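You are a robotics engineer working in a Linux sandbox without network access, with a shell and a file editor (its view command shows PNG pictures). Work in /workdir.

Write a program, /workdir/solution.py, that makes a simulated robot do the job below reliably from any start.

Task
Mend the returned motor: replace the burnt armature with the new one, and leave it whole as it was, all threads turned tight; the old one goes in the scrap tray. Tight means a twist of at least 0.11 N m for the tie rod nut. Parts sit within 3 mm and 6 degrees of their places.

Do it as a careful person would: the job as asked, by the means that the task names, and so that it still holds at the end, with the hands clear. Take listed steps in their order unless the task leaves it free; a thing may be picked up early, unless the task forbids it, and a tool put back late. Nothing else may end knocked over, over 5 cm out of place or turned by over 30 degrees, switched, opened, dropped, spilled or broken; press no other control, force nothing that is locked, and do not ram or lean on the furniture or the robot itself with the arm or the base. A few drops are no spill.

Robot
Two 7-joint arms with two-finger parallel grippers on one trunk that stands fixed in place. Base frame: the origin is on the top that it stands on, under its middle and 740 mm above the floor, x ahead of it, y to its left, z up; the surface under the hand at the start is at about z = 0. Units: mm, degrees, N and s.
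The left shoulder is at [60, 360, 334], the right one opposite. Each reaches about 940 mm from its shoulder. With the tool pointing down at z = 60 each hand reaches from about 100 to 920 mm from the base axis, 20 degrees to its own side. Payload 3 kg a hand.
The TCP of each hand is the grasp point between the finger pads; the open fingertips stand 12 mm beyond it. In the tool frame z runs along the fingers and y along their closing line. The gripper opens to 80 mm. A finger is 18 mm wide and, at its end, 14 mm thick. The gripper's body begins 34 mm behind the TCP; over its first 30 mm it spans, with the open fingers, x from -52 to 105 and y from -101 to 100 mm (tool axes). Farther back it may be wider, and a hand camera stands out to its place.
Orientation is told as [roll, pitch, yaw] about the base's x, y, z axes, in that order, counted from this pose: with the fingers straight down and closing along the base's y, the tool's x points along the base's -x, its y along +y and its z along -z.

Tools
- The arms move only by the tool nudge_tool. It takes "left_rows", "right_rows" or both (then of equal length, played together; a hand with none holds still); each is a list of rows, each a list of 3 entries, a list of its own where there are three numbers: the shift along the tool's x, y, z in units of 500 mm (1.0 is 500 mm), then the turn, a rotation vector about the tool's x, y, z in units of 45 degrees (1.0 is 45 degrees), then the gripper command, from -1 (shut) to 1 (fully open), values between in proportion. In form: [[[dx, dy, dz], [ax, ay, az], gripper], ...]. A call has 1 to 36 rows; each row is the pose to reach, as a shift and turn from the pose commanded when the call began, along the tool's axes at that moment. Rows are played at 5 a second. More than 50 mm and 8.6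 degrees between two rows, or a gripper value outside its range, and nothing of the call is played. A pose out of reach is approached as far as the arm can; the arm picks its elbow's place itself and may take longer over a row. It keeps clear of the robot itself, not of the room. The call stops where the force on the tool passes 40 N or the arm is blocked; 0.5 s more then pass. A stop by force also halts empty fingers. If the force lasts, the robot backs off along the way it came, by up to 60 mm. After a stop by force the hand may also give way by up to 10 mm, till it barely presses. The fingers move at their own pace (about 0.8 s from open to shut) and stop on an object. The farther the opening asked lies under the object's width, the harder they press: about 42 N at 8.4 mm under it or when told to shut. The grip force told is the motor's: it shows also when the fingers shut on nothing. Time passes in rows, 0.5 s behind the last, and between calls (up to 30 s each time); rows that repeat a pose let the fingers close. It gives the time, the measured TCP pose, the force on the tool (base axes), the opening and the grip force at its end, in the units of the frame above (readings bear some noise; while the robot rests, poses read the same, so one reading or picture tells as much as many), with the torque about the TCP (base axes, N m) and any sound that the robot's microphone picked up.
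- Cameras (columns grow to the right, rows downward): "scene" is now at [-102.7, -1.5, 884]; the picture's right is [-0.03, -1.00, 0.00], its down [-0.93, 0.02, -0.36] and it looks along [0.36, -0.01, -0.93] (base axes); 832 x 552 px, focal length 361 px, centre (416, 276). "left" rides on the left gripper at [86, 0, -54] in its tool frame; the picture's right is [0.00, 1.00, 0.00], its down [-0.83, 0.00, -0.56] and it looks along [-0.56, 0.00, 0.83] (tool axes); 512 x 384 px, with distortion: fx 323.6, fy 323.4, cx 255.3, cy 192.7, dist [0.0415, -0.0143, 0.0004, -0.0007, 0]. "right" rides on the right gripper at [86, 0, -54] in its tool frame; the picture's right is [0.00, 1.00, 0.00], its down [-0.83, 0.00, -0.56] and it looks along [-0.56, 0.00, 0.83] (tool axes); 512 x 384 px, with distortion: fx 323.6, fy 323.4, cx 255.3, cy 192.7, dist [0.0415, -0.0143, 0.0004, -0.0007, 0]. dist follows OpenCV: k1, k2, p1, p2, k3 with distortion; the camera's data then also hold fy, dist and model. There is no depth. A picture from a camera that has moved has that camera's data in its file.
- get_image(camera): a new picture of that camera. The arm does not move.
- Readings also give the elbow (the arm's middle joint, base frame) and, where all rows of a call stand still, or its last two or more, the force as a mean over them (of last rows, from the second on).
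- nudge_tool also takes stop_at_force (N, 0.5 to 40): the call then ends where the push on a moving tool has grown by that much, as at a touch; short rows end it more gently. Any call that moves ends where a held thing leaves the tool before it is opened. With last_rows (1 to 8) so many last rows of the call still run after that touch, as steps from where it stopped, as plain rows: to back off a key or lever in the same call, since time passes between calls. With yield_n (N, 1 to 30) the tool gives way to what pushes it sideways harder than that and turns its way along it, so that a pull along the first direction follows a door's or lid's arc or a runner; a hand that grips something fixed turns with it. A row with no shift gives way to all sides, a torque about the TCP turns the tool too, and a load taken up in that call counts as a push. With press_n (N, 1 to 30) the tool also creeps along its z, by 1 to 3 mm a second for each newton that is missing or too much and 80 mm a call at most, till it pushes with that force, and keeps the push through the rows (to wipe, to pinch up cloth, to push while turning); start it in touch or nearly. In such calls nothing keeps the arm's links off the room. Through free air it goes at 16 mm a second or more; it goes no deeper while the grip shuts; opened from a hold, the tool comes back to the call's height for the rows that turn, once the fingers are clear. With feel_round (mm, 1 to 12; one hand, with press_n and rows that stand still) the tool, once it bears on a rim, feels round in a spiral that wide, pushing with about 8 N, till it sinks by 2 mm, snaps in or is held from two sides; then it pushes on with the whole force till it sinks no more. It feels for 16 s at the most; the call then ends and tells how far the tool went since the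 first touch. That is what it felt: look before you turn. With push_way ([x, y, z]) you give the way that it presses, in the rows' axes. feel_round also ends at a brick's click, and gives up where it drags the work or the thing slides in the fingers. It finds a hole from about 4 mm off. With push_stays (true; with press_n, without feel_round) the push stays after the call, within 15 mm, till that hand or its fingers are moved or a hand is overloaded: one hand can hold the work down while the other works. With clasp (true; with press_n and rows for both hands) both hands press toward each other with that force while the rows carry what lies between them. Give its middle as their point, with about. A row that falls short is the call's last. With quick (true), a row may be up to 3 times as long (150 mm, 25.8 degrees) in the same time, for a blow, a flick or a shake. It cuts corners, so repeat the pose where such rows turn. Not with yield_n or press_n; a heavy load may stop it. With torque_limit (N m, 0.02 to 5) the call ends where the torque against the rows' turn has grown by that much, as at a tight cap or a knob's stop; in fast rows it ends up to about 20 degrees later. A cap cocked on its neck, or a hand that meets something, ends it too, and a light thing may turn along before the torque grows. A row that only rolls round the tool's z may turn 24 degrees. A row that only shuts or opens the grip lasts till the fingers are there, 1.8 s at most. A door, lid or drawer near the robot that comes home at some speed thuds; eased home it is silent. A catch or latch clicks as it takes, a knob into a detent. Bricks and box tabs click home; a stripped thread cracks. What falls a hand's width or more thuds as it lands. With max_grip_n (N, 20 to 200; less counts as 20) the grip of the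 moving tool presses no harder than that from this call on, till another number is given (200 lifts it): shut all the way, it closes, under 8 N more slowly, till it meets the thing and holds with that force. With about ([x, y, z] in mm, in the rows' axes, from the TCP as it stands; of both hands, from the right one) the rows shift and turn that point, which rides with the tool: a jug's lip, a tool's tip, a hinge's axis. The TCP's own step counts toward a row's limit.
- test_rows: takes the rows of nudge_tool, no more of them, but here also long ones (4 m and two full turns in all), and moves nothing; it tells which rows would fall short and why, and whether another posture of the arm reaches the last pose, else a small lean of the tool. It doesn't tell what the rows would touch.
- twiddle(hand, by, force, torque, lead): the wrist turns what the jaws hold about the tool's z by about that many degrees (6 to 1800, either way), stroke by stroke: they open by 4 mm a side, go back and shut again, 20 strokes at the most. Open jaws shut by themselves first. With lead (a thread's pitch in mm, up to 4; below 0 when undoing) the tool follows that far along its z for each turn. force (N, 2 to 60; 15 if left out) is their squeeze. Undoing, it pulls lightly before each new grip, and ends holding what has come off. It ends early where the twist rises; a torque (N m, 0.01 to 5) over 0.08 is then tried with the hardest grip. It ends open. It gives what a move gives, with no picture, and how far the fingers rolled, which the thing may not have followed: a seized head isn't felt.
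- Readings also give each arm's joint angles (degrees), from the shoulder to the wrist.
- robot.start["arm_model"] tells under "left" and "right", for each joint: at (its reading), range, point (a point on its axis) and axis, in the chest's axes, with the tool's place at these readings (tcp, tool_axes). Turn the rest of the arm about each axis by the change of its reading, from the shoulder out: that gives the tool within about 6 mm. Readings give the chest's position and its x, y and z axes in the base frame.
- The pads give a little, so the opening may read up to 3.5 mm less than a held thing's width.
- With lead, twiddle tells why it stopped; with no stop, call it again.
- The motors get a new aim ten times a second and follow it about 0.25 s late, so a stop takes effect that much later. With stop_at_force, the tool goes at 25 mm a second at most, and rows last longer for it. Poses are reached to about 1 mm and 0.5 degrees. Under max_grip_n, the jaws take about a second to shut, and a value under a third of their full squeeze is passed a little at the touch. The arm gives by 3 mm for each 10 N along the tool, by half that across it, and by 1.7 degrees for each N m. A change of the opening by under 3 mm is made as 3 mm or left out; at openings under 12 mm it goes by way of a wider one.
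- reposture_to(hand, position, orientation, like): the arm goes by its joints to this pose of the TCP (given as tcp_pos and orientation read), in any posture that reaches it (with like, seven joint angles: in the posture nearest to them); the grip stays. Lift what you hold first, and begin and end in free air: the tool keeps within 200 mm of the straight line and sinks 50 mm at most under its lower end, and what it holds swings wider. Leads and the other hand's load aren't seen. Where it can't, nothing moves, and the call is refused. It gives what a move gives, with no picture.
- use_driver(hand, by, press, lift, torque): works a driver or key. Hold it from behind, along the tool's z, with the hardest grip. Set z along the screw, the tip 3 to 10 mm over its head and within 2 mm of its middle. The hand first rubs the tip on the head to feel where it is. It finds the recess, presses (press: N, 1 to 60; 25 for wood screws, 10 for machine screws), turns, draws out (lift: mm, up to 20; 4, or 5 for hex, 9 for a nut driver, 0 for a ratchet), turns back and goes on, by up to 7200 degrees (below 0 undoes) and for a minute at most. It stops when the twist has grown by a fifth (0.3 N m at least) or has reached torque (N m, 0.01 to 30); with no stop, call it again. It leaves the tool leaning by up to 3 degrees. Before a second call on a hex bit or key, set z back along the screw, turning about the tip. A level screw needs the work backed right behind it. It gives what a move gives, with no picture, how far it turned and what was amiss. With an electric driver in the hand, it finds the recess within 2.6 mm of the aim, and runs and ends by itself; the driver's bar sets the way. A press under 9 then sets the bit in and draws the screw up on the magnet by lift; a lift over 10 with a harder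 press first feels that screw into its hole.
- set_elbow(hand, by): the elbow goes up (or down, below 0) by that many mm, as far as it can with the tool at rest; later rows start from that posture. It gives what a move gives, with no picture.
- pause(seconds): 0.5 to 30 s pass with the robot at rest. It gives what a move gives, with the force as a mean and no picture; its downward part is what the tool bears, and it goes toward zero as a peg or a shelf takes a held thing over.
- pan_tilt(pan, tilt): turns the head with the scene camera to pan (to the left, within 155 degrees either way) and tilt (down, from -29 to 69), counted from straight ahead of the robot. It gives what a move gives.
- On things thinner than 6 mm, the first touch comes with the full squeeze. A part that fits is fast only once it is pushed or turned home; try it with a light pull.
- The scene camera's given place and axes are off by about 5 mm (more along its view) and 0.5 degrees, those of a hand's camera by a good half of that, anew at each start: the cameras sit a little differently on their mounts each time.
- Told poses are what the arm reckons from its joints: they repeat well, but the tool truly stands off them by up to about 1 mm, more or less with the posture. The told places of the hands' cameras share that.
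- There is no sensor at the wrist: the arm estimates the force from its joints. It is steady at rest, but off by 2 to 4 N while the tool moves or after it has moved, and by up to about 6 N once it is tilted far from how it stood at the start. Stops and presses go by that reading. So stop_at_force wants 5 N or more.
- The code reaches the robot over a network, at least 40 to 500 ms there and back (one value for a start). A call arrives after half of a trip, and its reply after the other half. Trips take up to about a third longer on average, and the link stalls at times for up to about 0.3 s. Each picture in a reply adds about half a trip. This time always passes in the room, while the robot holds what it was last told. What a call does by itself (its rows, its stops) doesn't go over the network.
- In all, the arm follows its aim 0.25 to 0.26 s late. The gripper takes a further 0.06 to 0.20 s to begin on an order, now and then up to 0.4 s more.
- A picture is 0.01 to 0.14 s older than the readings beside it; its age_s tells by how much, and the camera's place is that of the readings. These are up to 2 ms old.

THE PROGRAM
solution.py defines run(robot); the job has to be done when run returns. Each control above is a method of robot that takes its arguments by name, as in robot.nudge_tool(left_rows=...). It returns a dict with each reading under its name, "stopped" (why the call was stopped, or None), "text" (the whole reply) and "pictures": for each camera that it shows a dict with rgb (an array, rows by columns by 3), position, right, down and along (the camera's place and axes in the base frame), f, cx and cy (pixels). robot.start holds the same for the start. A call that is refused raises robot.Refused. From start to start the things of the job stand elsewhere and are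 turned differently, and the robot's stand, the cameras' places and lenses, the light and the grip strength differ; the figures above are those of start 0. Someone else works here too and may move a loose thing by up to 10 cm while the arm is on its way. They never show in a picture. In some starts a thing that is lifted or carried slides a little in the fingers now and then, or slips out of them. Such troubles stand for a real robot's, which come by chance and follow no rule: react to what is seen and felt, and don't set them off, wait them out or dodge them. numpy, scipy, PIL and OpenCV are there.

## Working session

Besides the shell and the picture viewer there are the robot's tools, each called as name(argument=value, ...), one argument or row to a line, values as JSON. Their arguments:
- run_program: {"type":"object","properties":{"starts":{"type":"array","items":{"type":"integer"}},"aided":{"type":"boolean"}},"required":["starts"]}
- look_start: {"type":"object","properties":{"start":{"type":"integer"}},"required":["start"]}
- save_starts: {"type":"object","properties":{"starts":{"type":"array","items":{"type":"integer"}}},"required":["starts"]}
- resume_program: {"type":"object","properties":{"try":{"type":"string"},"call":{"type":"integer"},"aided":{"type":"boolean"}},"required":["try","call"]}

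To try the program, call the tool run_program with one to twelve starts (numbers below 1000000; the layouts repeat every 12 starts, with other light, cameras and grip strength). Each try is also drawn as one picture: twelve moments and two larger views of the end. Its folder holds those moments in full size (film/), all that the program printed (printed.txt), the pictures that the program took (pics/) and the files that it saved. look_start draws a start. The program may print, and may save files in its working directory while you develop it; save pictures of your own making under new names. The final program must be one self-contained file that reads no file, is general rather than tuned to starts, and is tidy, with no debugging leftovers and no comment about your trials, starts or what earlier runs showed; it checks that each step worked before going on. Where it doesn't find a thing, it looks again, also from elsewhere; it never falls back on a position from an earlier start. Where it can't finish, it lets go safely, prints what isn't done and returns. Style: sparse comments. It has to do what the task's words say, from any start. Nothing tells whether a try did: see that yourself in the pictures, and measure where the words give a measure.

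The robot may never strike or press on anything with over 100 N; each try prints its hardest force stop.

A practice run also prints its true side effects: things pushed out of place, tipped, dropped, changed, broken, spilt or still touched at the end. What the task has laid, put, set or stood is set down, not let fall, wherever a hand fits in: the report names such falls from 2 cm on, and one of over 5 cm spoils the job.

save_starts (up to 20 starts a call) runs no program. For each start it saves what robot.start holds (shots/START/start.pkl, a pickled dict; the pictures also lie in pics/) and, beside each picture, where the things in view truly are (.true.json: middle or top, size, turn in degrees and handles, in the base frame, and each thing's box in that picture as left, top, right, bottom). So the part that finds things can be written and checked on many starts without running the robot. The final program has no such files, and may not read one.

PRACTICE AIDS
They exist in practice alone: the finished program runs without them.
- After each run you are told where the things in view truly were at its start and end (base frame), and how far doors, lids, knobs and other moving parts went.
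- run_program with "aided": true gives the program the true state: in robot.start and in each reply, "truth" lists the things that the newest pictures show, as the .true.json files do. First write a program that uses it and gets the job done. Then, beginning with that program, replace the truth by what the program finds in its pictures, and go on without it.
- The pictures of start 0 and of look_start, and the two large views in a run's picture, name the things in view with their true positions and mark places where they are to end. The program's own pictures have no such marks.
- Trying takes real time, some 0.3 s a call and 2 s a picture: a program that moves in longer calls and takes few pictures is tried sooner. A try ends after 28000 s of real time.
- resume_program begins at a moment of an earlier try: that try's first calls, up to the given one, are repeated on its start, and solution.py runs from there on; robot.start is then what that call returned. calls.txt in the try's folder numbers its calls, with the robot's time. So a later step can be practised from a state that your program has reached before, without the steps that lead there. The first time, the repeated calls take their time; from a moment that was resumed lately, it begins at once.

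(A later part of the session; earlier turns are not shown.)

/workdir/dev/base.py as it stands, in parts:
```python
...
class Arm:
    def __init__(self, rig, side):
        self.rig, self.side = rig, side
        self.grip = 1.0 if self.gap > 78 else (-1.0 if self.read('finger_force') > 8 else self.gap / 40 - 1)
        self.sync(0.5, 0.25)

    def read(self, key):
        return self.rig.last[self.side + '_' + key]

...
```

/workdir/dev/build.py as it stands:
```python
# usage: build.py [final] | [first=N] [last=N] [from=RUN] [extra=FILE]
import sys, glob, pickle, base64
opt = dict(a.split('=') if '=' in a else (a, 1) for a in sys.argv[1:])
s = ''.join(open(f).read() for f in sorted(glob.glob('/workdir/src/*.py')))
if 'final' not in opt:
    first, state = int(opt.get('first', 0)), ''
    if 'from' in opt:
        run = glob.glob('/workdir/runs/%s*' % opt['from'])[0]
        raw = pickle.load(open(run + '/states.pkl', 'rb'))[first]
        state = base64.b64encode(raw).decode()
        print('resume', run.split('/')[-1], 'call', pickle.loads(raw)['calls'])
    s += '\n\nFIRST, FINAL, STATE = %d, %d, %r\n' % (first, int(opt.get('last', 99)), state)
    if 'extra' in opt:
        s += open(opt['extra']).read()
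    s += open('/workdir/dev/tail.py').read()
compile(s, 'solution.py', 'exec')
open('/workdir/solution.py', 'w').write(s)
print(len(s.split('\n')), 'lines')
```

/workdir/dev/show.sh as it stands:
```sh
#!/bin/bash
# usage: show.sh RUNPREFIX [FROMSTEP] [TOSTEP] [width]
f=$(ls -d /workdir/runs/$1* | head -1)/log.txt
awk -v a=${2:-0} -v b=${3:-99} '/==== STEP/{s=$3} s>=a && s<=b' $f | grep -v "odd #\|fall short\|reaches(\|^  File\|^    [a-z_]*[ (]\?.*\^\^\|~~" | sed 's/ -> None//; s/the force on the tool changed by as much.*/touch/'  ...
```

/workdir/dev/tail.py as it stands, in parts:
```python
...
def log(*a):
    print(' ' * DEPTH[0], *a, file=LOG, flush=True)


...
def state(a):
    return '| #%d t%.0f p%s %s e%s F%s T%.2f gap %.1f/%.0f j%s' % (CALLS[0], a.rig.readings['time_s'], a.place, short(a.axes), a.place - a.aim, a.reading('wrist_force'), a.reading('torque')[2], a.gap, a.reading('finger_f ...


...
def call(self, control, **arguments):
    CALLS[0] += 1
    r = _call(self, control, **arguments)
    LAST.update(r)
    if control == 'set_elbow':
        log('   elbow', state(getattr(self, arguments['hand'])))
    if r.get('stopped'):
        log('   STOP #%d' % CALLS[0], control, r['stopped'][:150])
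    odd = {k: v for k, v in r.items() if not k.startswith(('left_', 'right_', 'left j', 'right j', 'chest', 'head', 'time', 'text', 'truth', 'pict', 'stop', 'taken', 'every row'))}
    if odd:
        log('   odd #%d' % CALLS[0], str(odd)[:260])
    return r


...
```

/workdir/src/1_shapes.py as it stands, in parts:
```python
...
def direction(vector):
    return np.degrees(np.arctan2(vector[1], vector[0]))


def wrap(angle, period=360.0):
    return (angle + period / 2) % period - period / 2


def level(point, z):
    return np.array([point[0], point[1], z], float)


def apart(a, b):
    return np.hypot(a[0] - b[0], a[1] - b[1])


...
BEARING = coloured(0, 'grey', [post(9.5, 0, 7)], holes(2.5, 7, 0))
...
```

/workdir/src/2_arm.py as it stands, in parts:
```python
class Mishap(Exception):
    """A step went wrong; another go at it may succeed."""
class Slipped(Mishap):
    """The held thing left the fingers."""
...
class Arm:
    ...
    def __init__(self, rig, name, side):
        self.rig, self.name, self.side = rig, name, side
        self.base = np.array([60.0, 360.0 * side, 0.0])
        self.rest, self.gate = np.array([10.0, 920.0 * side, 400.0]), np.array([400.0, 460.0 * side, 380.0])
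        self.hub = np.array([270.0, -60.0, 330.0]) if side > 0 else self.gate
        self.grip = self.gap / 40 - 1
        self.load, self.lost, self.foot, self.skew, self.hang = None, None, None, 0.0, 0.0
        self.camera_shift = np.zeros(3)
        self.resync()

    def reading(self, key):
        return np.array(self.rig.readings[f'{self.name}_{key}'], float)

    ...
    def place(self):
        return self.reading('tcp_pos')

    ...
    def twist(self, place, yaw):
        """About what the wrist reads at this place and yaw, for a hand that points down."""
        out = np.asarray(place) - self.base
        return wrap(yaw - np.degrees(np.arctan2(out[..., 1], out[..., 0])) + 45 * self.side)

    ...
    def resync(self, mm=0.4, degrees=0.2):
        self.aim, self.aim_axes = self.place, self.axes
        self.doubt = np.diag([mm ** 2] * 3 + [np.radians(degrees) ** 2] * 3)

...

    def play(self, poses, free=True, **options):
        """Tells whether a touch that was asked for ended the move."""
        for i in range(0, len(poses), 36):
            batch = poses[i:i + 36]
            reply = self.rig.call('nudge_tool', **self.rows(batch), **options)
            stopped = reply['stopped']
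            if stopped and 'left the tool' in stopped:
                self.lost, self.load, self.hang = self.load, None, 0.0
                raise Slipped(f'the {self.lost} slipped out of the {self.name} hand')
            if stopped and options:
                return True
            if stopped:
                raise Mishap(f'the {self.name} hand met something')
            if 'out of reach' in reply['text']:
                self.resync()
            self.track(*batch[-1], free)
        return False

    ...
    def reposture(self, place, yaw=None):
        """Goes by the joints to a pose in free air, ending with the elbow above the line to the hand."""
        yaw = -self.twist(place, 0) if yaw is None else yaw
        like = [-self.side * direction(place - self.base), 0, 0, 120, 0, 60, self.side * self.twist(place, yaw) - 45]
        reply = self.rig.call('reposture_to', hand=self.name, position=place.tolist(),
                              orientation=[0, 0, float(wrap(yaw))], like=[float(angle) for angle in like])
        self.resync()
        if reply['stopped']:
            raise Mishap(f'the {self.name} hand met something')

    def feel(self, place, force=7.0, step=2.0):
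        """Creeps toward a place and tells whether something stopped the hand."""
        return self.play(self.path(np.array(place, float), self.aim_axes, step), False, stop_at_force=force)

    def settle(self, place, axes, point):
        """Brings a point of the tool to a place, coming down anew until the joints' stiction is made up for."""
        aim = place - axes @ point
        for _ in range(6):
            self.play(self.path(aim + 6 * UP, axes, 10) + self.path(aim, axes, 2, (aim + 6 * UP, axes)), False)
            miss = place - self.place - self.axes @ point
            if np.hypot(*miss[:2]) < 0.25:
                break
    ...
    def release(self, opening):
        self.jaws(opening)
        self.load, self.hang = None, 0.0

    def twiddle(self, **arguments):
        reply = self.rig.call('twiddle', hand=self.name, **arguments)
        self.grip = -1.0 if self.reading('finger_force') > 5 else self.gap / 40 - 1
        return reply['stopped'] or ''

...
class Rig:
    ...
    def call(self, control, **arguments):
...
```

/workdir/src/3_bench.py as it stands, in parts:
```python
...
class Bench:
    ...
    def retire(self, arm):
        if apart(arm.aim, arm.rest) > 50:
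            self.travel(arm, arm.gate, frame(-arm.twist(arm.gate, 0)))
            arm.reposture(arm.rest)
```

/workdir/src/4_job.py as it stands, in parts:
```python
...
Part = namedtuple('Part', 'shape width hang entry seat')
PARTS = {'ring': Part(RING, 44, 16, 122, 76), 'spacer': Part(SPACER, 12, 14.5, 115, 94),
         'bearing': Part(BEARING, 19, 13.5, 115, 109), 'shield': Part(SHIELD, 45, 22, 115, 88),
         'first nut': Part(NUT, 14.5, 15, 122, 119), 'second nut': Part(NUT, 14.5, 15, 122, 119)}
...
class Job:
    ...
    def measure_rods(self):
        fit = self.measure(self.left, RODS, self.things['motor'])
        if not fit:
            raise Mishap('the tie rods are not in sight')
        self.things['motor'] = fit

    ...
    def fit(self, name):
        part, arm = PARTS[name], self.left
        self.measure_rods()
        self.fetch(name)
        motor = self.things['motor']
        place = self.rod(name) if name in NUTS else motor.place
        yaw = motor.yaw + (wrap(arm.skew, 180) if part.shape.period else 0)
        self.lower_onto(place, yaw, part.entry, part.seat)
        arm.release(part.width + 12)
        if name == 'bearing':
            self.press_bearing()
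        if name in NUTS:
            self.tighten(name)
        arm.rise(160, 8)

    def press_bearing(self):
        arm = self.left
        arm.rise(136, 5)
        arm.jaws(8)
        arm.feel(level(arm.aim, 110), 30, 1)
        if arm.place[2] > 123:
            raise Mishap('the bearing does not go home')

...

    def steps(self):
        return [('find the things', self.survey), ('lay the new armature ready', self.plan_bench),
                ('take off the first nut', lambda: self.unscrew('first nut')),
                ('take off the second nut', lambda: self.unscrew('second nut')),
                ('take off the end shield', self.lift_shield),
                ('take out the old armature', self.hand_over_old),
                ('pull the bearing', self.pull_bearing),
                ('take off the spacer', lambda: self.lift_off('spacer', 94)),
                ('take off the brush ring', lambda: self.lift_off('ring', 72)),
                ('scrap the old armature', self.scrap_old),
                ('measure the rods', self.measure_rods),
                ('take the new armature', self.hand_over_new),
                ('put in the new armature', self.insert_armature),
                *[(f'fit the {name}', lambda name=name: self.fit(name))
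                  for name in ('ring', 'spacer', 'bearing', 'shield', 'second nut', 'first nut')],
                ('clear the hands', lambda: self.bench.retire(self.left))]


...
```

```bash
cd /workdir && grep -n "STEP\|left the tool\|!! [LR]\." runs/030_start2/log.txt | cut -c1-200; grep -n -B3 -A12 "left the tool" runs/030_start2/log.txt | grep -v "odd #" | grep -E "left the tool|hold\(|truth (brush|new)|set_down\(|take\(" | cut -c1-210
```

```text
1: ==== STEP 0 find the things after call 0 t 0.0
30: ==== STEP 1 lay the new armature ready after call 22 t 37.8
68: ==== STEP 2 take off the first nut after call 55 t 93.0
111: ==== STEP 3 take off the second nut after call 107 t 206.3
154: ==== STEP 4 take off the end shield after call 160 t 325.7
168: ==== STEP 5 take out the old armature after call 173 t 352.6
179: ==== STEP 6 pull the bearing after call 190 t 395.3
192: ==== STEP 7 take off the spacer after call 207 t 439.3
210: ==== STEP 8 take off the brush ring after call 233 t 505.8
218:     STOP #243 nudge_tool stopped in row 15 (left hand): the held thing left the tool; the commanded pose is now the measured one
219:  !! L.feel([320.  100.  429.7]) the ring slipped out of the left hand | #243 t532 p[319.9 100.  406.4] ypr[-90.   -0.2   0. ] e[0. 0. 0.] F[-2.8 -0.4 -2. ] T0.22 gap 20.2/0 j[ 42   1   1 -46]
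223: ==== STEP 8 take off the brush ring after call 244 t 533.0
242: ==== STEP 9 scrap the old armature after call 270 t 599.0
267: ==== STEP 10 measure the rods after call 291 t 641.6
279: ==== STEP 11 take the new armature after call 299 t 656.5
297:      STOP #316 nudge_tool stopped in row 5 (right hand): the held thing left the tool; the commanded pose is now the measured one
302: ==== STEP 11 take the new armature after call 317 t 692.8
332:      STOP #350 nudge_tool stopped in row 1 (right hand): the held thing left the tool; the commanded pose is now the measured one
337: ==== STEP 11 take the new armature after call 351 t 757.7
379: ==== STEP 12 put in the new armature after call 408 t 882.3
385: ==== STEP 13 fit the ring after call 419 t 906.2
422:      STOP #467 nudge_tool stopped in row 30 (left hand): the held thing left the tool; the commanded pose is now the measured one
423:   !! L.feel([ 209.98 -149.82   89.6 ] 6 1.50) the ring slipped out of the left hand | #467 t995 p[ 210.6 -149.7  100.3] ypr[-89.3   0.3   0. ] e[0. 0. 0.] F[-1.8 -0.1 -1.5] T0.11 gap 12.1/28 j[ 9
428: ==== STEP 13 fit the ring after call 468 t 995.9
482: ==== STEP 13 fit the ring after call 520 t 1048.5
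217-  L.hold(ring Fit(1.00 [320. 100. 363.] -90.0)) -> None | #242 t529 p[319.8  99.6 379.1] ypr[-90.   -0.1  -0.1] e[-0.2 -0.4  0.1] F[-0.3 -0.6 -0.5] T0.13 gap 43.9/28 j[ 41   3   2 -46]
218:     STOP #243 nudge_tool stopped in row 15 (left hand): the held thing left the tool; the commanded pose is now the measured one
230-  L.hold(ring Fit(1.00 [320. 100. 363.] -90.0)) -> None | #253 t552 p[320.1  99.9 379.6] ypr[-90.   -0.2   0. ] e[ 0.1 -0.1  0.6] F[-3.5 -0.1 -0.5] T0.02 gap 43.9/28 j[ 42   1   1 -46]
296-   R.hold(armature Fit(0.62 [294.48 -26.56   0.  ] 183.8)) -> None | #315 t690 p[296.1 -26.8  18. ] ypr[ 3.8 25.1  0.1] e[ 0.78 -0.3   1.19] F[ 0.1 -1.8  0.1] T-0.13 gap 29.2/28 j[12 33  0 40]
297:      STOP #316 nudge_tool stopped in row 5 (right hand): the held thing left the tool; the commanded pose is now the measured one
298-   !! take(R armature ARMATURE Grasp([-0.85  0.   16.81] [ 30.  46. 180.  25.   0.   0.])) the armature slipped out of the right hand 
330-   R.hold(armature Fit(0.62 [294.44 -22.49   0.  ] 182.1)) -> None | #347 t754 p[296.3 -23.   17.2] ypr[ 2.  24.8  0.3] e[ 1.02 -0.54  0.39] F[ 0.4 -1.1 -1.5] T0.02 gap 29.2/28 j[13 32  1 41]
332:      STOP #350 nudge_tool stopped in row 1 (right hand): the held thing left the tool; the commanded pose is now the measured one
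422:      STOP #467 nudge_tool stopped in row 30 (left hand): the held thing left the tool; the commanded pose is now the measured one
434-          truth new armature [211.0, -149.0, 64.0] yaw 135.0 tilt 0
```

```bash
cd /workdir && dev/show.sh 030_start2 11 13 200 | grep -v "reposture\|locate(\|L.look\|truth \(tie\|end\|rear\|brass\|scrap\|burnt\)" | sed -n '1,200p' | cut -c1-170 | head -120
```

```text
 ==== STEP 11 take the new armature after call 299 t 656.5
 > hand_over_new()
  > find(L armature ARMATURE)
   > measure(L ARMATURE Fit(0.63 [294.46 -26.57   0.  ] 183.8) 14)
   < measure -> Fit(0.62 [294.48 -26.56   0.  ] 183.8) 
  > ready_spare()
  > take(R armature ARMATURE Grasp([-0.85  0.   16.81] [ 30.  46. 180.  25.   0.   0.]))
   > confirm(R armature ARMATURE)
    R.look() ->  | #313 t683 p[297.7 -26.4  62.9] ypr[ 3.9 24.7  0.1] e[ 0.31 -0.44  0.42] F[-0.2 -0.3  0.3] T-0.06 gap 46.4/0 j[ 8 38  4 38]
   R.feel([295.32 -26.5   16.81]) -> False | #314 t688 p[296.1 -26.6  18.1] ypr[ 3.9 24.6  0.1] e[ 0.78 -0.1   1.29] F[ 2.  -0.6 -0.5] T-0.01 gap 46.4/0 j[12 33  0 40]
   R.close_on(30) | #315 t690 p[296.1 -26.8  18. ] ypr[ 3.8 25.1  0.1] e[ 0.78 -0.3   1.19] F[ 0.1 -1.8  0.1] T-0.13 gap 29.2/28 j[12 33  0 40]
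   R.hold(armature Fit(0.62 [294.48 -26.56   0.  ] 183.8)) | #315 t690 p[296.1 -26.8  18. ] ypr[ 3.8 25.1  0.1] e[ 0.78 -0.3   1.19] F[ 0.1 -1.8  0.1] T-0.13 gap 29.2/28 
      STOP #316 nudge_tool stopped in row 5 (right hand): the held thing left the tool; the commanded pose is now the measured one
   !! take(R armature ARMATURE Grasp([-0.85  0.   16.81] [ 30.  46. 180.  25.   0.   0.])) the armature slipped out of the right hand 
  !! hand_over_new() the armature slipped out of the right hand 
 > recover()
  R.release(30) | #317 t693 p[296.  -27.1  49.5] ypr[ 3.7 24.9  0.2] e[ 0.   0.  -0.1] F[ 1.1  0.5 -0.4] T-0.09 gap 30.0/0 j[ 9 36  3 39]
 ==== STEP 11 take the new armature after call 317 t 692.8
 > hand_over_new()
  > find(L armature ARMATURE)
   > measure(L ARMATURE Fit(0.00 [296.  -27.1   0. ] 0.0) 14)
          truth new armature [287.0, -23.0, 15.0] yaw 92.0 tilt 90
   search(ARMATURE [296.  -27.1   0. ] 160 <function Job.sightings.<locals>.<lambda> at 0x7fe2c6c1eac0>) -> Fit(0.77 [295.69 -23.91   0.  ] 182.1) 
   > measure(L ARMATURE Fit(0.77 [295.69 -23.91   0.  ] 182.1) 14)
   < measure -> Fit(0.62 [294.44 -22.49   0.  ] 182.1) 
  > ready_spare()
  > take(R armature ARMATURE Grasp([-0.85  0.   16.81] [ 30.  46. 180.  25.   0.   0.]))
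   > confirm(R armature ARMATURE)
    R.look() ->  | #345 t747 p[296.5 -21.   63.3] ypr[ 2.  25.   0.2] e[0.09 0.14 0.08] F[ 1.5 -0.6  0. ] T-0.04 gap 46.0/0 j[ 9 38  6 39]
   R.feel([295.28 -22.46  16.81]) -> False | #346 t753 p[296.3 -22.9  17.2] ypr[ 2.  24.9  0.2] e[ 1.02 -0.44  0.39] F[ 0.4 -0.8 -1.7] T0.04 gap 46.0/0 j[13 32  1 41]
   R.close_on(30) | #347 t754 p[296.3 -23.   17.2] ypr[ 2.  24.8  0.3] e[ 1.02 -0.54  0.39] F[ 0.4 -1.1 -1.5] T0.02 gap 29.2/28 j[13 32  1 41]
   R.hold(armature Fit(0.62 [294.44 -22.49   0.  ] 182.1)) | #347 t754 p[296.3 -23.   17.2] ypr[ 2.  24.8  0.3] e[ 1.02 -0.54  0.39] F[ 0.4 -1.1 -1.5] T0.02 gap 29.2/28 j
  > turn_sideways()
      STOP #350 nudge_tool stopped in row 1 (right hand): the held thing left the tool; the commanded pose is now the measured one
   !! turn_sideways() the armature slipped out of the right hand 
  !! hand_over_new() the armature slipped out of the right hand 
 > recover()
  R.release(30) | #351 t758 p[295.5 -23.1  63.1] ypr[ 2.  24.9  0.3] e[ 0.1  0.1 -0.3] F[ 1.3  1.4 -0.6] T-0.05 gap 30.0/0 j[ 9 37  6 39]
 ==== STEP 11 take the new armature after call 351 t 757.7
 > hand_over_new()
  > find(L armature ARMATURE)
   > measure(L ARMATURE Fit(0.00 [295.4 -23.2   0. ] 0.0) 14)
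          truth new armature [288.0, -22.0, 15.0] yaw 93.0 tilt 90
   search(ARMATURE [295.4 -23.2   0. ] 160 <function Job.sightings.<locals>.<lambda> at 0x7fe2c6c1ff60>) -> Fit(0.77 [296.47 -23.41   0.  ] 182.5) 
   > measure(L ARMATURE Fit(0.77 [296.47 -23.41   0.  ] 182.5) 14)
   < measure -> Fit(0.62 [295.23 -21.89   0.  ] 182.6) 
  > ready_spare()
  > take(R armature ARMATURE Grasp([-0.85  0.   16.81] [ 30.  46. 180.  25.   0.   0.]))
   > confirm(R armature ARMATURE)
    R.look() ->  | #379 t811 p[295.  -20.4  63.7] ypr[ 2.8 25.2  0.3] e[-0.06  0.22  0.03] F[ 0.4 -0.9 -1.6] T-0.17 gap 46.0/0 j[ 9 38  6 38]
   R.feel([296.07 -21.85  16.81]) -> False | #380 t816 p[295.6 -21.8  16.9] ypr[ 2.8 25.2  0.3] e[-0.47  0.05  0.09] F[ 1.5 -0.8 -0.1] T-0.14 gap 46.0/0 j[13 32  1 40]
   R.close_on(30) | #381 t818 p[295.7 -21.7  18. ] ypr[ 2.8 25.2  0.3] e[-0.37  0.15  1.19] F[ 1.3 -4.2  4.5] T-0.28 gap 29.4/28 j[13 32  1 40]
   R.hold(armature Fit(0.62 [295.23 -21.89   0.  ] 182.6)) | #381 t818 p[295.7 -21.7  18. ] ypr[ 2.8 25.2  0.3] e[-0.37  0.15  1.19] F[ 1.3 -4.2  4.5] T-0.28 gap 29.4/28 
  > turn_sideways()
  > present()
   R.feel([320.    98.19 349.15]) -> False | #394 t852 p[319.8  98.5 349.1] ypr[-90.1 114.7  -0.2] e[-0.2   0.31 -0.05] F[ 0.3 -4.4 -5.2] T0.06 gap 29.4/28 j[ 32  12 140 
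  > grip_at([320.  100.  402.7] 180 5 24)
   L.feel([320.  100.  402.7]) -> False | #398 t858 p[320.2 100.1 403. ] ypr[179.8   0.3  -0. ] e[0.2 0.1 0.3] F[-1.5 -1.2 -0.4] T-0.05 gap 28.9/0 j[  65  -16  -10 -125]
   L.close_on(5) | #399 t859 p[320.2 100.  403.3] ypr[179.8  -0.2  -0.3] e[0.2 0.  0.6] F[-1.7 -0.7  0.1] T0.02 gap 4.5/28 j[  65  -16  -10 -125]
  R.release(52) | #400 t860 p[319.8  97.7 349.4] ypr[-90.2 114.9  -0.1] e[-0.2  -0.49  0.25] F[ 0.7 -5.2 -3.3] T0.01 gap 52.3/0 j[ 32  12 140  17]
  L.hold(armature Fit(1.00 [320. 100. 305.] 0.0)) | #400 t860 p[320.2 100.1 402.6] ypr[179.8  -0.2   0. ] e[ 0.2  0.1 -0.1] F[-1.3 -0.2 -0.5] T0.03 gap 4.5/28 j[  65  -17
  > withdraw()
 ==== STEP 12 put in the new armature after call 408 t 882.3
 > insert_armature()
  > lower_onto([ 210.95 -149.94    0.  ] -88.93 50 14.00 4)
   L.settle([ 210.95 -149.94   52.  ] ypr[-88.9   0.    0. ] [ 0.   0.  97.6]) | #416 t897 p[ 210.8 -149.4  149.9] ypr[-88.9  -0.1  -0.1] e[0.12 0.08 0.06] F[-2.1 -0.3 -0
   L.feel([ 210.68 -149.48  108.6 ] 6 1.50) -> False | #417 t903 p[ 211.  -150.1  109.8] ypr[-88.9  -0.2  -0.1] e[ 0.32 -0.62  1.2 ] F[-2.6  0.   0.8] T0.14 gap 4.5/28 j[
  L.release(30) | #418 t904 p[ 211.1 -149.9  108.8] ypr[-88.9  -0.2  -0.1] e[ 0.42 -0.42  0.2 ] F[-1.9  0.4 -0.6] T0.15 gap 29.6/0 j[ 68   4  -2 -13]
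 ==== STEP 13 fit the ring after call 419 t 906.2
 > fit(ring)
  > measure_rods()
   > measure(L RODS Fit(0.84 [ 210.95 -149.94    0.  ] -88.9))
          truth new armature [211.0, -150.0, 64.0] yaw 135.0 tilt 0
   < measure -> Fit(0.85 [ 211.18 -149.67    0.  ] -89.0) 
  > fetch(ring)
   > find(L ring RING)
    > measure(L RING Fit(14.58 [388. 246.   0.] 30.0) 14)
    < measure -> Fit(0.72 [390.45 246.67   0.  ] 30.3) 
   best_grasp(L (Grasp([ 0.  0. 16.] [44. 60.  0.  0.  0.  0.]) Grasp([ 0.  0. 16.] [ 44.  60. 180.   0.   0.   0.])) ring) -> Grasp([ 0.  0. 16.] [44. 60.  0.  0.  0.  0
   > take(L ring RING Grasp([ 0.  0. 16.] [44. 60.  0.  0.  0.  0.]))
    > confirm(L ring RING)
    L.feel([390.45 246.67  16.  ]) -> False | #438 t934 p[390.7 246.9  16.6] ypr[30.2  0.1  0.1] e[0.25 0.23 0.6 ] F[-2.4  0.1 -2. ] T0.07 gap 59.5/0 j[ 41 -10  51  10]
    L.close_on(44) | #439 t935 p[390.6 246.8  16.6] ypr[30.2  0.1  0.1] e[0.15 0.13 0.6 ] F[-2.3  0.1 -2. ] T0.06 gap 43.9/28 j[ 41 -10  51  10]
    L.hold(ring Fit(0.72 [390.45 246.67   0.  ] 30.3)) | #439 t935 p[390.6 246.8  16.6] ypr[30.2  0.1  0.1] e[0.15 0.13 0.6 ] F[-2.3  0.1 -2. ] T0.06 gap 43.9/28 j[ 41 -1
  > lower_onto([ 211.18 -149.67    0.  ] -89.10 122 76)
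   L.settle([ 211.18 -149.67  124.  ] ypr[-89.1   0.    0. ] [ 0.17 -0.   16.6 ]) | #443 t944 p[ 211.2 -150.   141.8] ypr[-88.9  -0.1   0. ] e[ 0.02 -0.17  1.2 ] F[-1.7 -
      STOP #444 nudge_tool stopped in row 10 (left hand): touch
   L.feel([ 211.18 -149.83   89.6 ] 6 1.50) -> True | #444 t947 p[ 210.9 -150.3  130.3] ypr[-89.   -0.2   0.1] e[0. 0. 0.] F[-1.   0.2 -2. ] T-0.05 gap 43.7/27 j[ 98 -23 
   L.settle([ 211.98 -149.67  124.  ] ypr[-89.1   0.    0. ] [ 0.17 -0.   16.6 ]) | #450 t956 p[ 212.2 -150.   138.2] ypr[-89.3   0.2   0. ] e[0.67 0.07 0.4 ] F[-4.1 -0.5
      STOP #451 nudge_tool stopped in row 10 (left hand): touch
   L.feel([ 211.53 -150.07   89.6 ] 6 1.50) -> True | #451 t959 p[ 211.6 -149.7  128.1] ypr[-89.3  -0.2   0. ] e[0. 0. 0.] F[-2.8 -1.9 -1.2] T0.09 gap 43.6/27 j[ 96 -22  
   L.settle([ 211.58 -148.98  124.  ] ypr[-89.1   0.    0. ] [ 0.17 -0.   16.6 ]) | #458 t969 p[ 211.  -149.1  140.7] ypr[-88.8   0.3   0. ] e[-0.03  0.6   0.74] F[-1.2 -
      STOP #459 nudge_tool stopped in row 30 (left hand): touch
   L.feel([ 211.03 -149.7    89.6 ] 6 1.50) -> True | #459 t976 p[ 210.9 -149.8   99.9] ypr[-88.9   0.3   0. ] e[0. 0. 0.] F[-2.8  0.  -2.3] T0.07 gap 43.6/27 j[ 93 -19  
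   L.settle([ 210.78 -148.98  124.  ] ypr[-89.1   0.    0. ] [ 0.17 -0.   16.6 ]) | #466 t988 p[ 210.8 -149.2  140.7] ypr[-89.3   0.3   0. ] e[ 0.82  0.62 -0.22] F[-1.1  
      STOP #467 nudge_tool stopped in row 30 (left hand): the held thing left the tool; the commanded pose is now the measured one
   !! L.feel([ 209.98 -149.82   89.6 ] 6 1.50) the ring slipped out of the left hand | #467 t995 p[ 210.6 -149.7  100.3] ypr[-89.3   0.3   0. ] e[0. 0. 0.] F[-1.8 -0.1 -1
   !! lower_onto([ 211.18 -149.67    0.  ] -89.10 122 76) the ring slipped out of the left hand 
  !! fit(ring) the ring slipped out of the left hand 
 > recover()
  L.release(30) | #468 t996 p[ 211.6 -150.   100.5] ypr[-89.3   0.3   0. ] e[ 1.  -0.3  0.2] F[-1.9  1.8  2. ] T0.14 gap 30.2/0 j[ 93 -18  13 -25]
 ==== STEP 13 fit the ring after call 468 t 995.9
 > fit(ring)
  > measure_rods()
   > measure(L RODS Fit(0.85 [ 211.18 -149.67    0.  ] -89.0))
          truth motor housing [211.0, -150.0, 76.0] yaw -90.0 tilt 0
          truth new armature [211.0, -149.0, 64.0] yaw 135.0 tilt 0
          truth brush ring [211.0, -150.0, 82.0] yaw -90.0 tilt 0
   < measure -> Fit(0.81 [ 211.87 -149.38    0.  ] -89.9) 
  > fetch(ring)
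   > find(L ring RING)
    > measure(L RING Fit(0.00 [ 210.6 -149.7    0. ] 0.0) 14)
    search(RING [ 210.6 -149.7    0. ] 160 <function Job.sightings.<locals>.<lambda> at 0x7fe2c6cbfba0>) -> Fit(0.22 [ 228.14 -102.78    0.  ] 38.4) 
    search(RING [ 210.6 -149.7    0. ] 160 <function Job.sightings.<locals>.<lambda> at 0x7fe2c6cbfba0>) -> Fit(0.22 [ 195.14 -197.4     0.  ] 37.7) 
    search(RING [ 170. -100.    0.] 160 <function Job.sightings.<locals>.<lambda> at 0x7fe2c6cbfba0>) -> Fit(0.24 [ 203.87 -204.14    0.  ] 16.3) 
    search(RING [ 330. -100.    0.] 160 <function Job.sightings.<locals>.<lambda> at 0x7fe2c6cbfba0>) -> Fit(0.28 [ 182.22 -197.31    0.  ] 148.5) 
    search(RING [ 170. -300.    0.] 160 <function Job.sightings.<locals>.<lambda> at 0x7fe2c6cbfba0>) -> Fit(0.42 [ 172.45 -143.42    0.  ] 121.8) 
    > measure(L RING Fit(0.42 [ 172.45 -143.42    0.  ] 121.8) 14)
    search(RING [ 330. -300.    0.] 160 <function Job.sightings.<locals>.<lambda> at 0x7fe2c6c1efc0>) -> Fit(0.19 [ 353.26 -261.86    0.  ] 91.8) 
    search(RING [170. 100.   0.] 160 <function Job.sightings.<locals>.<lambda> at 0x7fe2c6c1efc0>) -> Fit(0.10 [204.31 -34.76   0.  ] 106.8) 
```

```bash
cd /workdir
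dev/show.sh 030_start7 12 15 200 | grep -v "reposture(\[\|locate(\|L.look\|truth \(tie\|end\|scrap\|burnt\)\|> measure\|> find\|> confirm\|> take\|best_grasp\|L.hold\|> fetch\|STOP.*touch" | sed 's/ T-\?[0-9.]* gap/ gap/; s/ypr\[[^]]*\] e\[[^]]*\]//; s/ j\[.*//' | cut -c1-150 | head -110
```

```text
 ==== STEP 12 put in the new armature after call 344 t 781.5
 > insert_armature()
  > lower_onto([209.04  50.78   0.  ] -89.76 50 14.00 4)
   L.settle([209.04  50.78  52.  ] ypr[-89.8   0.    0. ] [ 0.   0.  97.2]) | #349 t792 p[208.9  51.  149.4]  F[0.  3.9 1.2] gap 4.6/39
   L.feel([208.87  51.36 108.2 ] 6 1.50) -> True | #350 t799 p[209.1  50.6 111.1]  F[-0.7  2.5  1. ] gap 4.6/39
  L.release(30) | #351 t800 p[209.1  50.7 111.1]  F[-0.5  2.7  0.8] gap 29.6/0
 ==== STEP 13 fit the ring after call 352 t 801.7
 > fit(ring)
          truth motor housing [209.0, 50.0, 76.0] yaw -90.0 tilt 0
          truth new armature [209.0, 50.0, 64.0] yaw 164.0 tilt 0
   < measure -> Fit(0.75 [208.81  50.57   0.  ] -90.1) 
    < measure -> Fit(0.77 [449.52 354.42   0.  ] 1.6) 
    L.feel([449.52 354.42  16.  ]) -> False | #372 t842 p[449.3 354.6  16.2]  F[-0.6  3.   1.9] gap 59.4/0
    L.close_on(44) | #373 t843 p[449.3 354.8  16.3]  F[-0.6  2.9  1.9] gap 43.8/40
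  > lower_onto([208.81  50.57   0.  ] -89.91 122 76)
   L.settle([208.81  50.57 124.  ] ypr[-89.9   0.    0. ] [-0.29 -0.   16.3 ]) | #377 t854 p[209.   50.6 140. ]  F[ 1.   2.4 -0.1] gap 43.8/39
   L.feel([208.81  50.87  89.3 ] 6 1.50) -> True | #378 t861 p[209.3  50.9  92.1]  F[0.9 2.8 1. ] gap 43.8/39
  L.release(56) | #379 t862 p[209.3  50.9  92. ]  F[0.9 2.8 0.7] gap 55.7/0
 ==== STEP 14 fit the spacer after call 380 t 864.5
 > fit(spacer)
          truth brush ring [209.0, 50.0, 82.0] yaw -90.0 tilt 0
   < measure -> Fit(0.74 [209.15  50.53   0.  ] -89.8) 
    < measure -> Fit(0.75 [459.59 426.64   0.  ] 90.0) 
    L.feel([459.59 426.64  14.5 ]) -> False | #399 t898 p[459.8 427.3  15. ]  F[-0.1  2.3  0.5] gap 27.8/0
    L.close_on(12) | #400 t899 p[459.8 427.2  15. ]  F[-0.1  2.3  0.6] gap 11.0/39
  > lower_onto([209.15  50.53   0.  ] -89.81 115 94)
   !! lower_onto([209.15  50.53   0.  ] -89.81 115 94) reposture_to was refused: it found no way there; nothing moved 
  !! fit(spacer) reposture_to was refused: it found no way there; nothing moved 
 > recover()
  > park(spacer)
   > spot_for(spacer ((L Grasp([ 0.   0.  14.5] [12. 28.  0.  0.  0.  0.]))))
   < spot_for -> Fit(15.14 [ 364. -306.    0.] 270.0) 
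   > set_down(L [ 364.  -306.    14.5] ypr[-90.   0.   0.] 27.00 8.00)
    L.feel([ 364.  -306.    12.5]) -> False | #412 t924 p[ 363.9 -307.4   14.7]  F[-0.6  3.5  4.4] gap 11.0/39
    L.release(27.00) | #413 t925 p[ 363.8 -305.9   12.4]  F[-0.2  3.7  1.5] gap 27.0/0
 ==== STEP 14 fit the spacer after call 414 t 927.0
 > fit(spacer)
          truth brass spacer [364.0, -307.0, 4.0] yaw -91.0 tilt 0
   < measure -> Fit(0.75 [209.06  50.56   0.  ] -89.9) 
    < measure -> Fit(0.77 [ 363.64 -306.14    0.  ] 270.0) 
    L.feel([ 363.64 -306.14   14.5 ]) -> False | #433 t960 p[ 363.3 -306.2   14.3]  F[0.5 2.7 1.3] gap 27.0/0
    L.close_on(12) | #434 t961 p[ 363.2 -306.2   14.2]  F[0.5 2.7 1.5] gap 11.0/39
  > lower_onto([209.06  50.56   0.  ] -89.94 115 94)
   L.settle([209.06  50.56 117.  ] ypr[-89.9   0.    0. ] [ 0.04  0.   14.2 ]) | #442 t976 p[209.2  50.5 131.4]  F[1.2 3.2 1.1] gap 11.0/39
   L.feel([208.79  50.33 105.2 ] 6 1.50) -> True | #443 t981 p[209.3  49.7 108.3]  F[-0.1  2.3  1.9] gap 11.0/39
  L.release(24) | #444 t982 p[209.3  49.7 108.2]  F[-0.2  2.2  1.4] gap 24.1/0
 ==== STEP 15 fit the bearing after call 445 t 983.7
 > fit(bearing)
          truth brass spacer [209.0, 50.0, 98.0] yaw -91.0 tilt 0
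   < measure -> Fit(0.76 [209.15  50.75   0.  ] -89.9) 
    < measure -> Fit(0.62 [ 316.22 -270.64    0.  ] 120.0) 
    L.feel([ 316.22 -270.64   13.5 ]) -> False | #467 t1019 p[ 315.9 -270.8   13.4]  F[0.9 3.6 1. ] gap 35.1/0
    L.close_on(19) | #468 t1020 p[ 316.  -270.7   13.4]  F[1.  3.8 0.9] gap 17.1/38
  > lower_onto([209.15  50.75   0.  ] -89.95 115 109)
   L.settle([209.15  50.75 117.  ] ypr[-89.9   0.    0. ] [-0.04  0.   13.4 ]) | #476 t1035 p[208.9  50.9 130.6]  F[ 1.6  2.1 -0.1] gap 17.1/38
   L.feel([209.31  50.82 119.4 ] 6 1.50) -> True | #477 t1037 p[209.2  50.6 125.7]  F[0.8 3.6 1.4] gap 17.1/39
   L.settle([209.95  50.75 117.  ] ypr[-89.9   0.    0. ] [-0.04  0.   13.4 ]) | #481 t1043 p[209.8  50.9 130.1]  F[ 1.2  3.3 -0.6] gap 17.1/39
   L.feel([210.46  50.47 119.4 ] 6 1.50) -> True | #482 t1045 p[210.3  51.1 125.7]  F[-0.8  2.2 -1.1] gap 17.1/39
   L.settle([209.55  51.44 117.  ] ypr[-89.9   0.    0. ] [-0.04  0.   13.4 ]) | #484 t1048 p[209.5  51.4 130.4]  F[ 1.   3.2 -0.4] gap 17.1/39
   L.feel([209.55  51.48 119.4 ] 6 1.50) -> True | #485 t1050 p[209.8  50.8 125.4]  F[0.7 4.1 0.3] gap 17.1/39
   L.settle([208.75  51.44 117.  ] ypr[-89.9   0.    0. ] [-0.04  0.   13.4 ]) | #491 t1059 p[208.8  51.6 131.2]  F[ 1.4  3.4 -1.7] gap 17.1/40
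   L.feel([208.89  50.85 119.4 ] 6 1.50) -> True | #492 t1062 p[208.2  51.5 125.5]  F[ 0.8  2.8 -1.1] gap 17.1/39
   L.settle([208.35  50.75 117.  ] ypr[-89.9   0.    0. ] [-0.04  0.   13.4 ]) | #499 t1073 p[208.5  50.9 130.2]  F[ 1.   3.4 -0.4] gap 17.1/39
   L.feel([207.71  50.77 119.4 ] 6 1.50) -> True | #500 t1075 p[208.9  50.7 125.5]  F[1.1 2.7 0.2] gap 17.1/39
   L.settle([208.75  50.06 117.  ] ypr[-89.9   0.    0. ] [-0.04  0.   13.4 ]) | #507 t1086 p[208.5  50.  130.5]  F[ 1.3  2.5 -0.1] gap 17.1/39
   L.feel([209.87  50.35 119.4 ] 6 1.50) -> True | #508 t1088 p[208.6  50.1 125.7]  F[1.7 2.8 2.1] gap 17.1/39
   L.settle([209.55  50.06 117.  ] ypr[-89.9   0.    0. ] [-0.04  0.   13.4 ]) | #511 t1092 p[209.7  50.1 130.1]  F[ 0.4  1.7 -1.5] gap 17.1/40
   L.feel([209.48  50.3  119.4 ] 6 1.50) -> True | #512 t1094 p[209.8  50.1 125.8]  F[-1.1  3.5 -0.9] gap 17.1/39
   L.settle([210.53  51.55 117.  ] ypr[-89.9   0.    0. ] [-0.04  0.   13.4 ]) | #517 t1102 p[210.6  51.6 130.4]  F[ 1.9  2.  -0.6] gap 17.1/38
   L.feel([210.5   51.12 119.4 ] 6 1.50) -> True | #518 t1104 p[210.7  51.8 125.7]  F[0.6 3.2 2.1] gap 17.1/39
   L.settle([209.8   52.21 117.  ] ypr[-89.9   0.    0. ] [-0.04  0.   13.4 ]) | #525 t1115 p[209.9  51.8 130.2]  F[ 1.8  2.7 -0.2] gap 17.1/39
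   L.feel([210.38  52.17 119.4 ] 6 1.50) -> True | #526 t1117 p[210.1  51.8 125.7]  F[0.7 2.9 0.9] gap 17.1/39
   L.settle([208.82  52.31 117.  ] ypr[-89.9   0.    0. ] [-0.04  0.   13.4 ]) | #528 t1120 p[208.7  52.5 130.1]  F[0.7 2.4 0.2] gap 17.1/39
   L.feel([208.82  52.35 119.4 ] 6 1.50) -> True | #529 t1122 p[209.1  51.8 125.3]  F[0.6 2.6 0.8] gap 17.1/39
   L.settle([207.96  51.82 117.  ] ypr[-89.9   0.    0. ] [-0.04  0.   13.4 ]) | #534 t1130 p[208.2  51.8 130.6]  F[1.9 1.8 0. ] gap 17.1/39
   L.feel([208.77  51.64 119.4 ] 6 1.50) -> True | #535 t1132 p[208.2  51.6 124.8]  F[1.  2.7 0.5] gap 17.1/39
   L.settle([207.56  50.92 117.  ] ypr[-89.9   0.    0. ] [-0.04  0.   13.4 ]) | #540 t1140 p[207.5  50.9 129.9]  F[-0.5  3.3  0. ] gap 17.1/39
   L.feel([207.56  50.41 119.4 ] 6 1.50) -> True | #541 t1142 p[208.2  50.3 124.8]  F[0.8 3.1 0.2] gap 17.1/39
   L.settle([207.76  49.95 117.  ] ypr[-89.9   0.    0. ] [-0.04  0.   13.4 ]) | #547 t1152 p[207.9  50.1 130.7]  F[ 1.3  2.8 -0.7] gap 17.1/39
   L.feel([208.37  49.37 119.4 ] 6 1.50) -> True | #548 t1154 p[208.   49.9 124.6]  F[-0.7  2.2  0.5] gap 17.1/39
   L.settle([208.5   49.29 117.  ] ypr[-89.9   0.    0. ] [-0.04  0.   13.4 ]) | #554 t1163 p[208.3  49.2 130.5]  F[ 0.   4.1 -2.1] gap 17.1/40
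   L.feel([208.57  49.31 119.4 ] 6 1.50) -> True | #555 t1165 p[208.4  49.  124.4]  F[-0.9  3.8 -0.5] gap 17.1/39
   L.settle([209.48  49.18 117.  ] ypr[-89.9   0.    0. ] [-0.04  0.   13.4 ]) | #562 t1177 p[209.8  49.3 130.4]  F[ 1.   3.3 -0.3] gap 17.1/39
   L.feel([209.05  48.87 119.4 ] 6 1.50) -> True | #563 t1179 p[209.6  49.5 124.7]  F[ 0.5  1.7 -1.4] gap 17.1/39
   L.settle([210.34  49.68 117.  ] ypr[-89.9   0.    0. ] [-0.04  0.   13.4 ]) | #570 t1190 p[210.1  49.4 130.5]  F[ 0.5  3.2 -1.6] gap 17.1/39
   L.feel([210.85  49.9  119.4 ] 6 1.50) -> True | #571 t1192 p[210.3  49.4 124.2]  F[ 1.   3.1 -0.4] gap 17.1/39
   L.settle([210.74  50.58 117.  ] ypr[-89.9   0.    0. ] [-0.04  0.   13.4 ]) | #578 t1204 p[211.2  50.9 130.1]  F[ 0.1  4.2 -1.2] gap 17.1/39
   L.feel([210.71  50.41 119.4 ] 6 1.50) -> True | #579 t1206 p[211.2  50.4 124.4]  F[ 1.7  4.  -1.1] gap 17.1/39
   !! lower_onto([209.15  50.75   0.  ] -89.95 115 109) the bearing does not go on 
  !! fit(bearing) the bearing does not go on 
 > recover()
  > park(bearing)
   > spot_for(bearing ((L Grasp([ 0.   0.  13.5] [19. 35.  0.  0.  0.  0.]))))
   < spot_for -> Fit(15.20 [ 352. -306.    0.] 270.0) 
   > set_down(L [ 352.  -306.    13.5] ypr[-90.   0.   0.] 33.10 9.75)
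       STOP #585 nudge_tool stopped in row 18 (left hand): the force on the tool passed its limit at 47 N (the readings are from after the stop); the 
    !! set_down(L [ 352.  -306.    13.5] ypr[-90.   0.   0.] 33.10 9.75) the left hand met something 
   !! park(bearing) the left hand met something 
  !! recover() the left hand met something 
 > recover()
  > park(bearing)
   > spot_for(bearing ((L Grasp([ 0.   0.  13.5] [19. 35.  0.  0.  0.  0.]))))
   < spot_for -> Fit(15.20 [ 352. -306.    0.] 270.0) 
   > set_down(L [ 352.  -306.    13.5] ypr[-90.   0.   0.] 33.10 9.75)
       STOP #590 nudge_tool stopped in row 6 (left hand): the force on the tool passed its limit at 58 N (the readings are from after the stop); the c
    !! set_down(L [ 352.  -306.    13.5] ypr[-90.   0.   0.] 33.10 9.75) the left hand met something 
   !! park(bearing) the left hand met something 
  !! recover() the left hand met something 
 ==== CRASH Traceback (most recent call last):
    _run(robot)
```

```bash
cd /workdir
python - <<'EOF'
p='src/2_arm.py'; s=open(p).read()
old=s[s.index("        like = [-self.side * direction"):s.index("    def feel(self")]
new='''        like = [-self.side * direction(place - self.base), 0, 0, 120, 0, 60, self.side * self.twist(place, yaw) - 45]
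        shares = [1.0]
        for _ in range(8):
            angles, share = self.reading('joint angles'), shares.pop()
            try:
                reply = self.rig.call('reposture_to', hand=self.name, position=place.tolist(),
                                      orientation=[0, 0, float(wrap(yaw))], like=(angles + share * (like - angles)).tolist())
            except Mishap:
                shares += [share, share / 2]
                continue
            self.resync()
            self.heed(reply['stopped'])
            if not shares:
                return
        if apart(self.aim, place) > 10:
            raise Mishap(f'the {self.name} arm finds no way to its station')

'''
s=s.replace(old,new)
old=s[s.index("            stopped = reply['stopped']\n"):s.index("            if 'out of reach' in reply")]
new='''            if self.heed(reply['stopped'], bool(options)):
                return True
'''
s=s.replace(old,new)
s=s.replace('''    def play(self, poses''','''    def heed(self, stopped, asked_for=False):
        if stopped and 'left the tool' in stopped:
            self.lost, self.load, self.hang = self.load, None, 0.0
            raise Slipped(f'the {self.lost} slipped out of the {self.name} hand')
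        if stopped and not asked_for:
            raise Mishap(f'the {self.name} hand met something')
        return stopped

    def play(self, poses''')
s=s.replace("        self.grip = self.gap / 40 - 1\n        self.load","        self.grip = 1.0\n        self.load")
s=s.replace("else self.gap / 40 - 1\n        return reply","else min(self.gap / 40 - 1, 1.0)\n        return reply")
open(p,'w').write(s)
p='src/4_job.py'; s=open(p).read()
s=s.replace("Part(BEARING, 19, 13.5, 115, 109)","Part(BEARING, 19, 13.5, 115, 112)")
s=s.replace('''        arm.release(part.width + 12)
        if name == 'bearing':
            self.press_bearing()
''','''        if name == 'bearing':
            arm.feel(level(arm.aim, 100 + arm.hang), 25, 1)
        arm.release(part.width + 12)
        if name == 'bearing':
            self.press_bearing()
''')
s=s.replace('''    def steps(self):
        return [''','''    def finale(self):
        self.measure_rods()
        self.bench.retire(self.left)

    def steps(self):
        return [''')
s=s.replace("('clear the hands', lambda: self.bench.retire(self.left))","('clear the hands', self.finale)")
open(p,'w').write(s)
p='dev/tail.py'; s=open(p).read()
s=s.replace("    if control == 'set_elbow':\n        log('   elbow', state(getattr(self, arguments['hand'])))\n","    if control == 'twiddle':\n        log('   TWIDDLE', r['text'][:700].replace('\\n', ' / '))\n")
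open(p,'w').write(s)
EOF
python dev/build.py first=15 from=030_start7
```

```text
resume 030_start7 call 445
1282 lines
```

resume_program(
  try="030_start7",
  call=445,
  aided=true,
)

```text
start 7: the program ran to its end; ended at 1137 s after 92 calls; force stops 0; side effects: none; picture: runs/031_start7/film.png
truly, at the start (base frame, mm): motor housing middle [210.0, 50.0, 76.0], turned -90.0 degrees; new armature middle [236.0, -38.0, 15.0], turned -162.0 degrees; brush ring middle [210.0, 50.0, 82.0], turned -90.0 degrees; end shield middle [210.0, 50.0, 101.0], turned -90.0 degrees; tie rod nut middle [210.0, 81.0, 122.0], turned -90.0 degrees; tie rod nut middle [210.0, 19.0, 122.0], turned -90.0 degrees; scrap tray top [321.0, 361.0, 4.0], turned -87.0 degrees; returned motor leaflet middle [457.0, -4.0, 133.0], turned -78.0 degrees; parts bin middle [545.0, 570.0, 35.0], turned -90.0 degrees; scrap tray middle [321.0, 361.0, 15.0], turned -87.0 degrees
truly, at the end (base frame, mm): motor housing middle [210.0, 50.0, 76.0], turned -90.0 degrees; new armature middle [209.0, 50.0, 64.0], turned 164.0 degrees; brush ring middle [209.0, 50.0, 82.0], turned -90.0 degrees; end shield middle [209.0, 50.0, 102.0], turned -90.0 degrees; tie rod nut middle [341.0, -199.0, 7.0], turned -33.0 degrees; returned motor leaflet middle [457.0, -4.0, 133.0], turned -78.0 degrees; scrap tray middle [321.0, 361.0, 15.0], turned -87.0 degrees
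Trouble at "fit the second nut": the tie rods are not in sight
Trouble at "fit the second nut": the tie rods are not in sight
Trouble at "fit the second nut": the tie rods are not in sight
CRASH )
  File "solution.py", line 1036, in fit
    self.measure_rods()
    ~~~~~~~~~~~~~~~~~^^
  File "solution.py", line 1175, in g
    r = f(self, *a, **k)
  File "solution.py", line 994, in measure_rods
    raise Mishap('the tie rods are not in sight')
<run_path>.Mishap: the tie rods are not in sight
```

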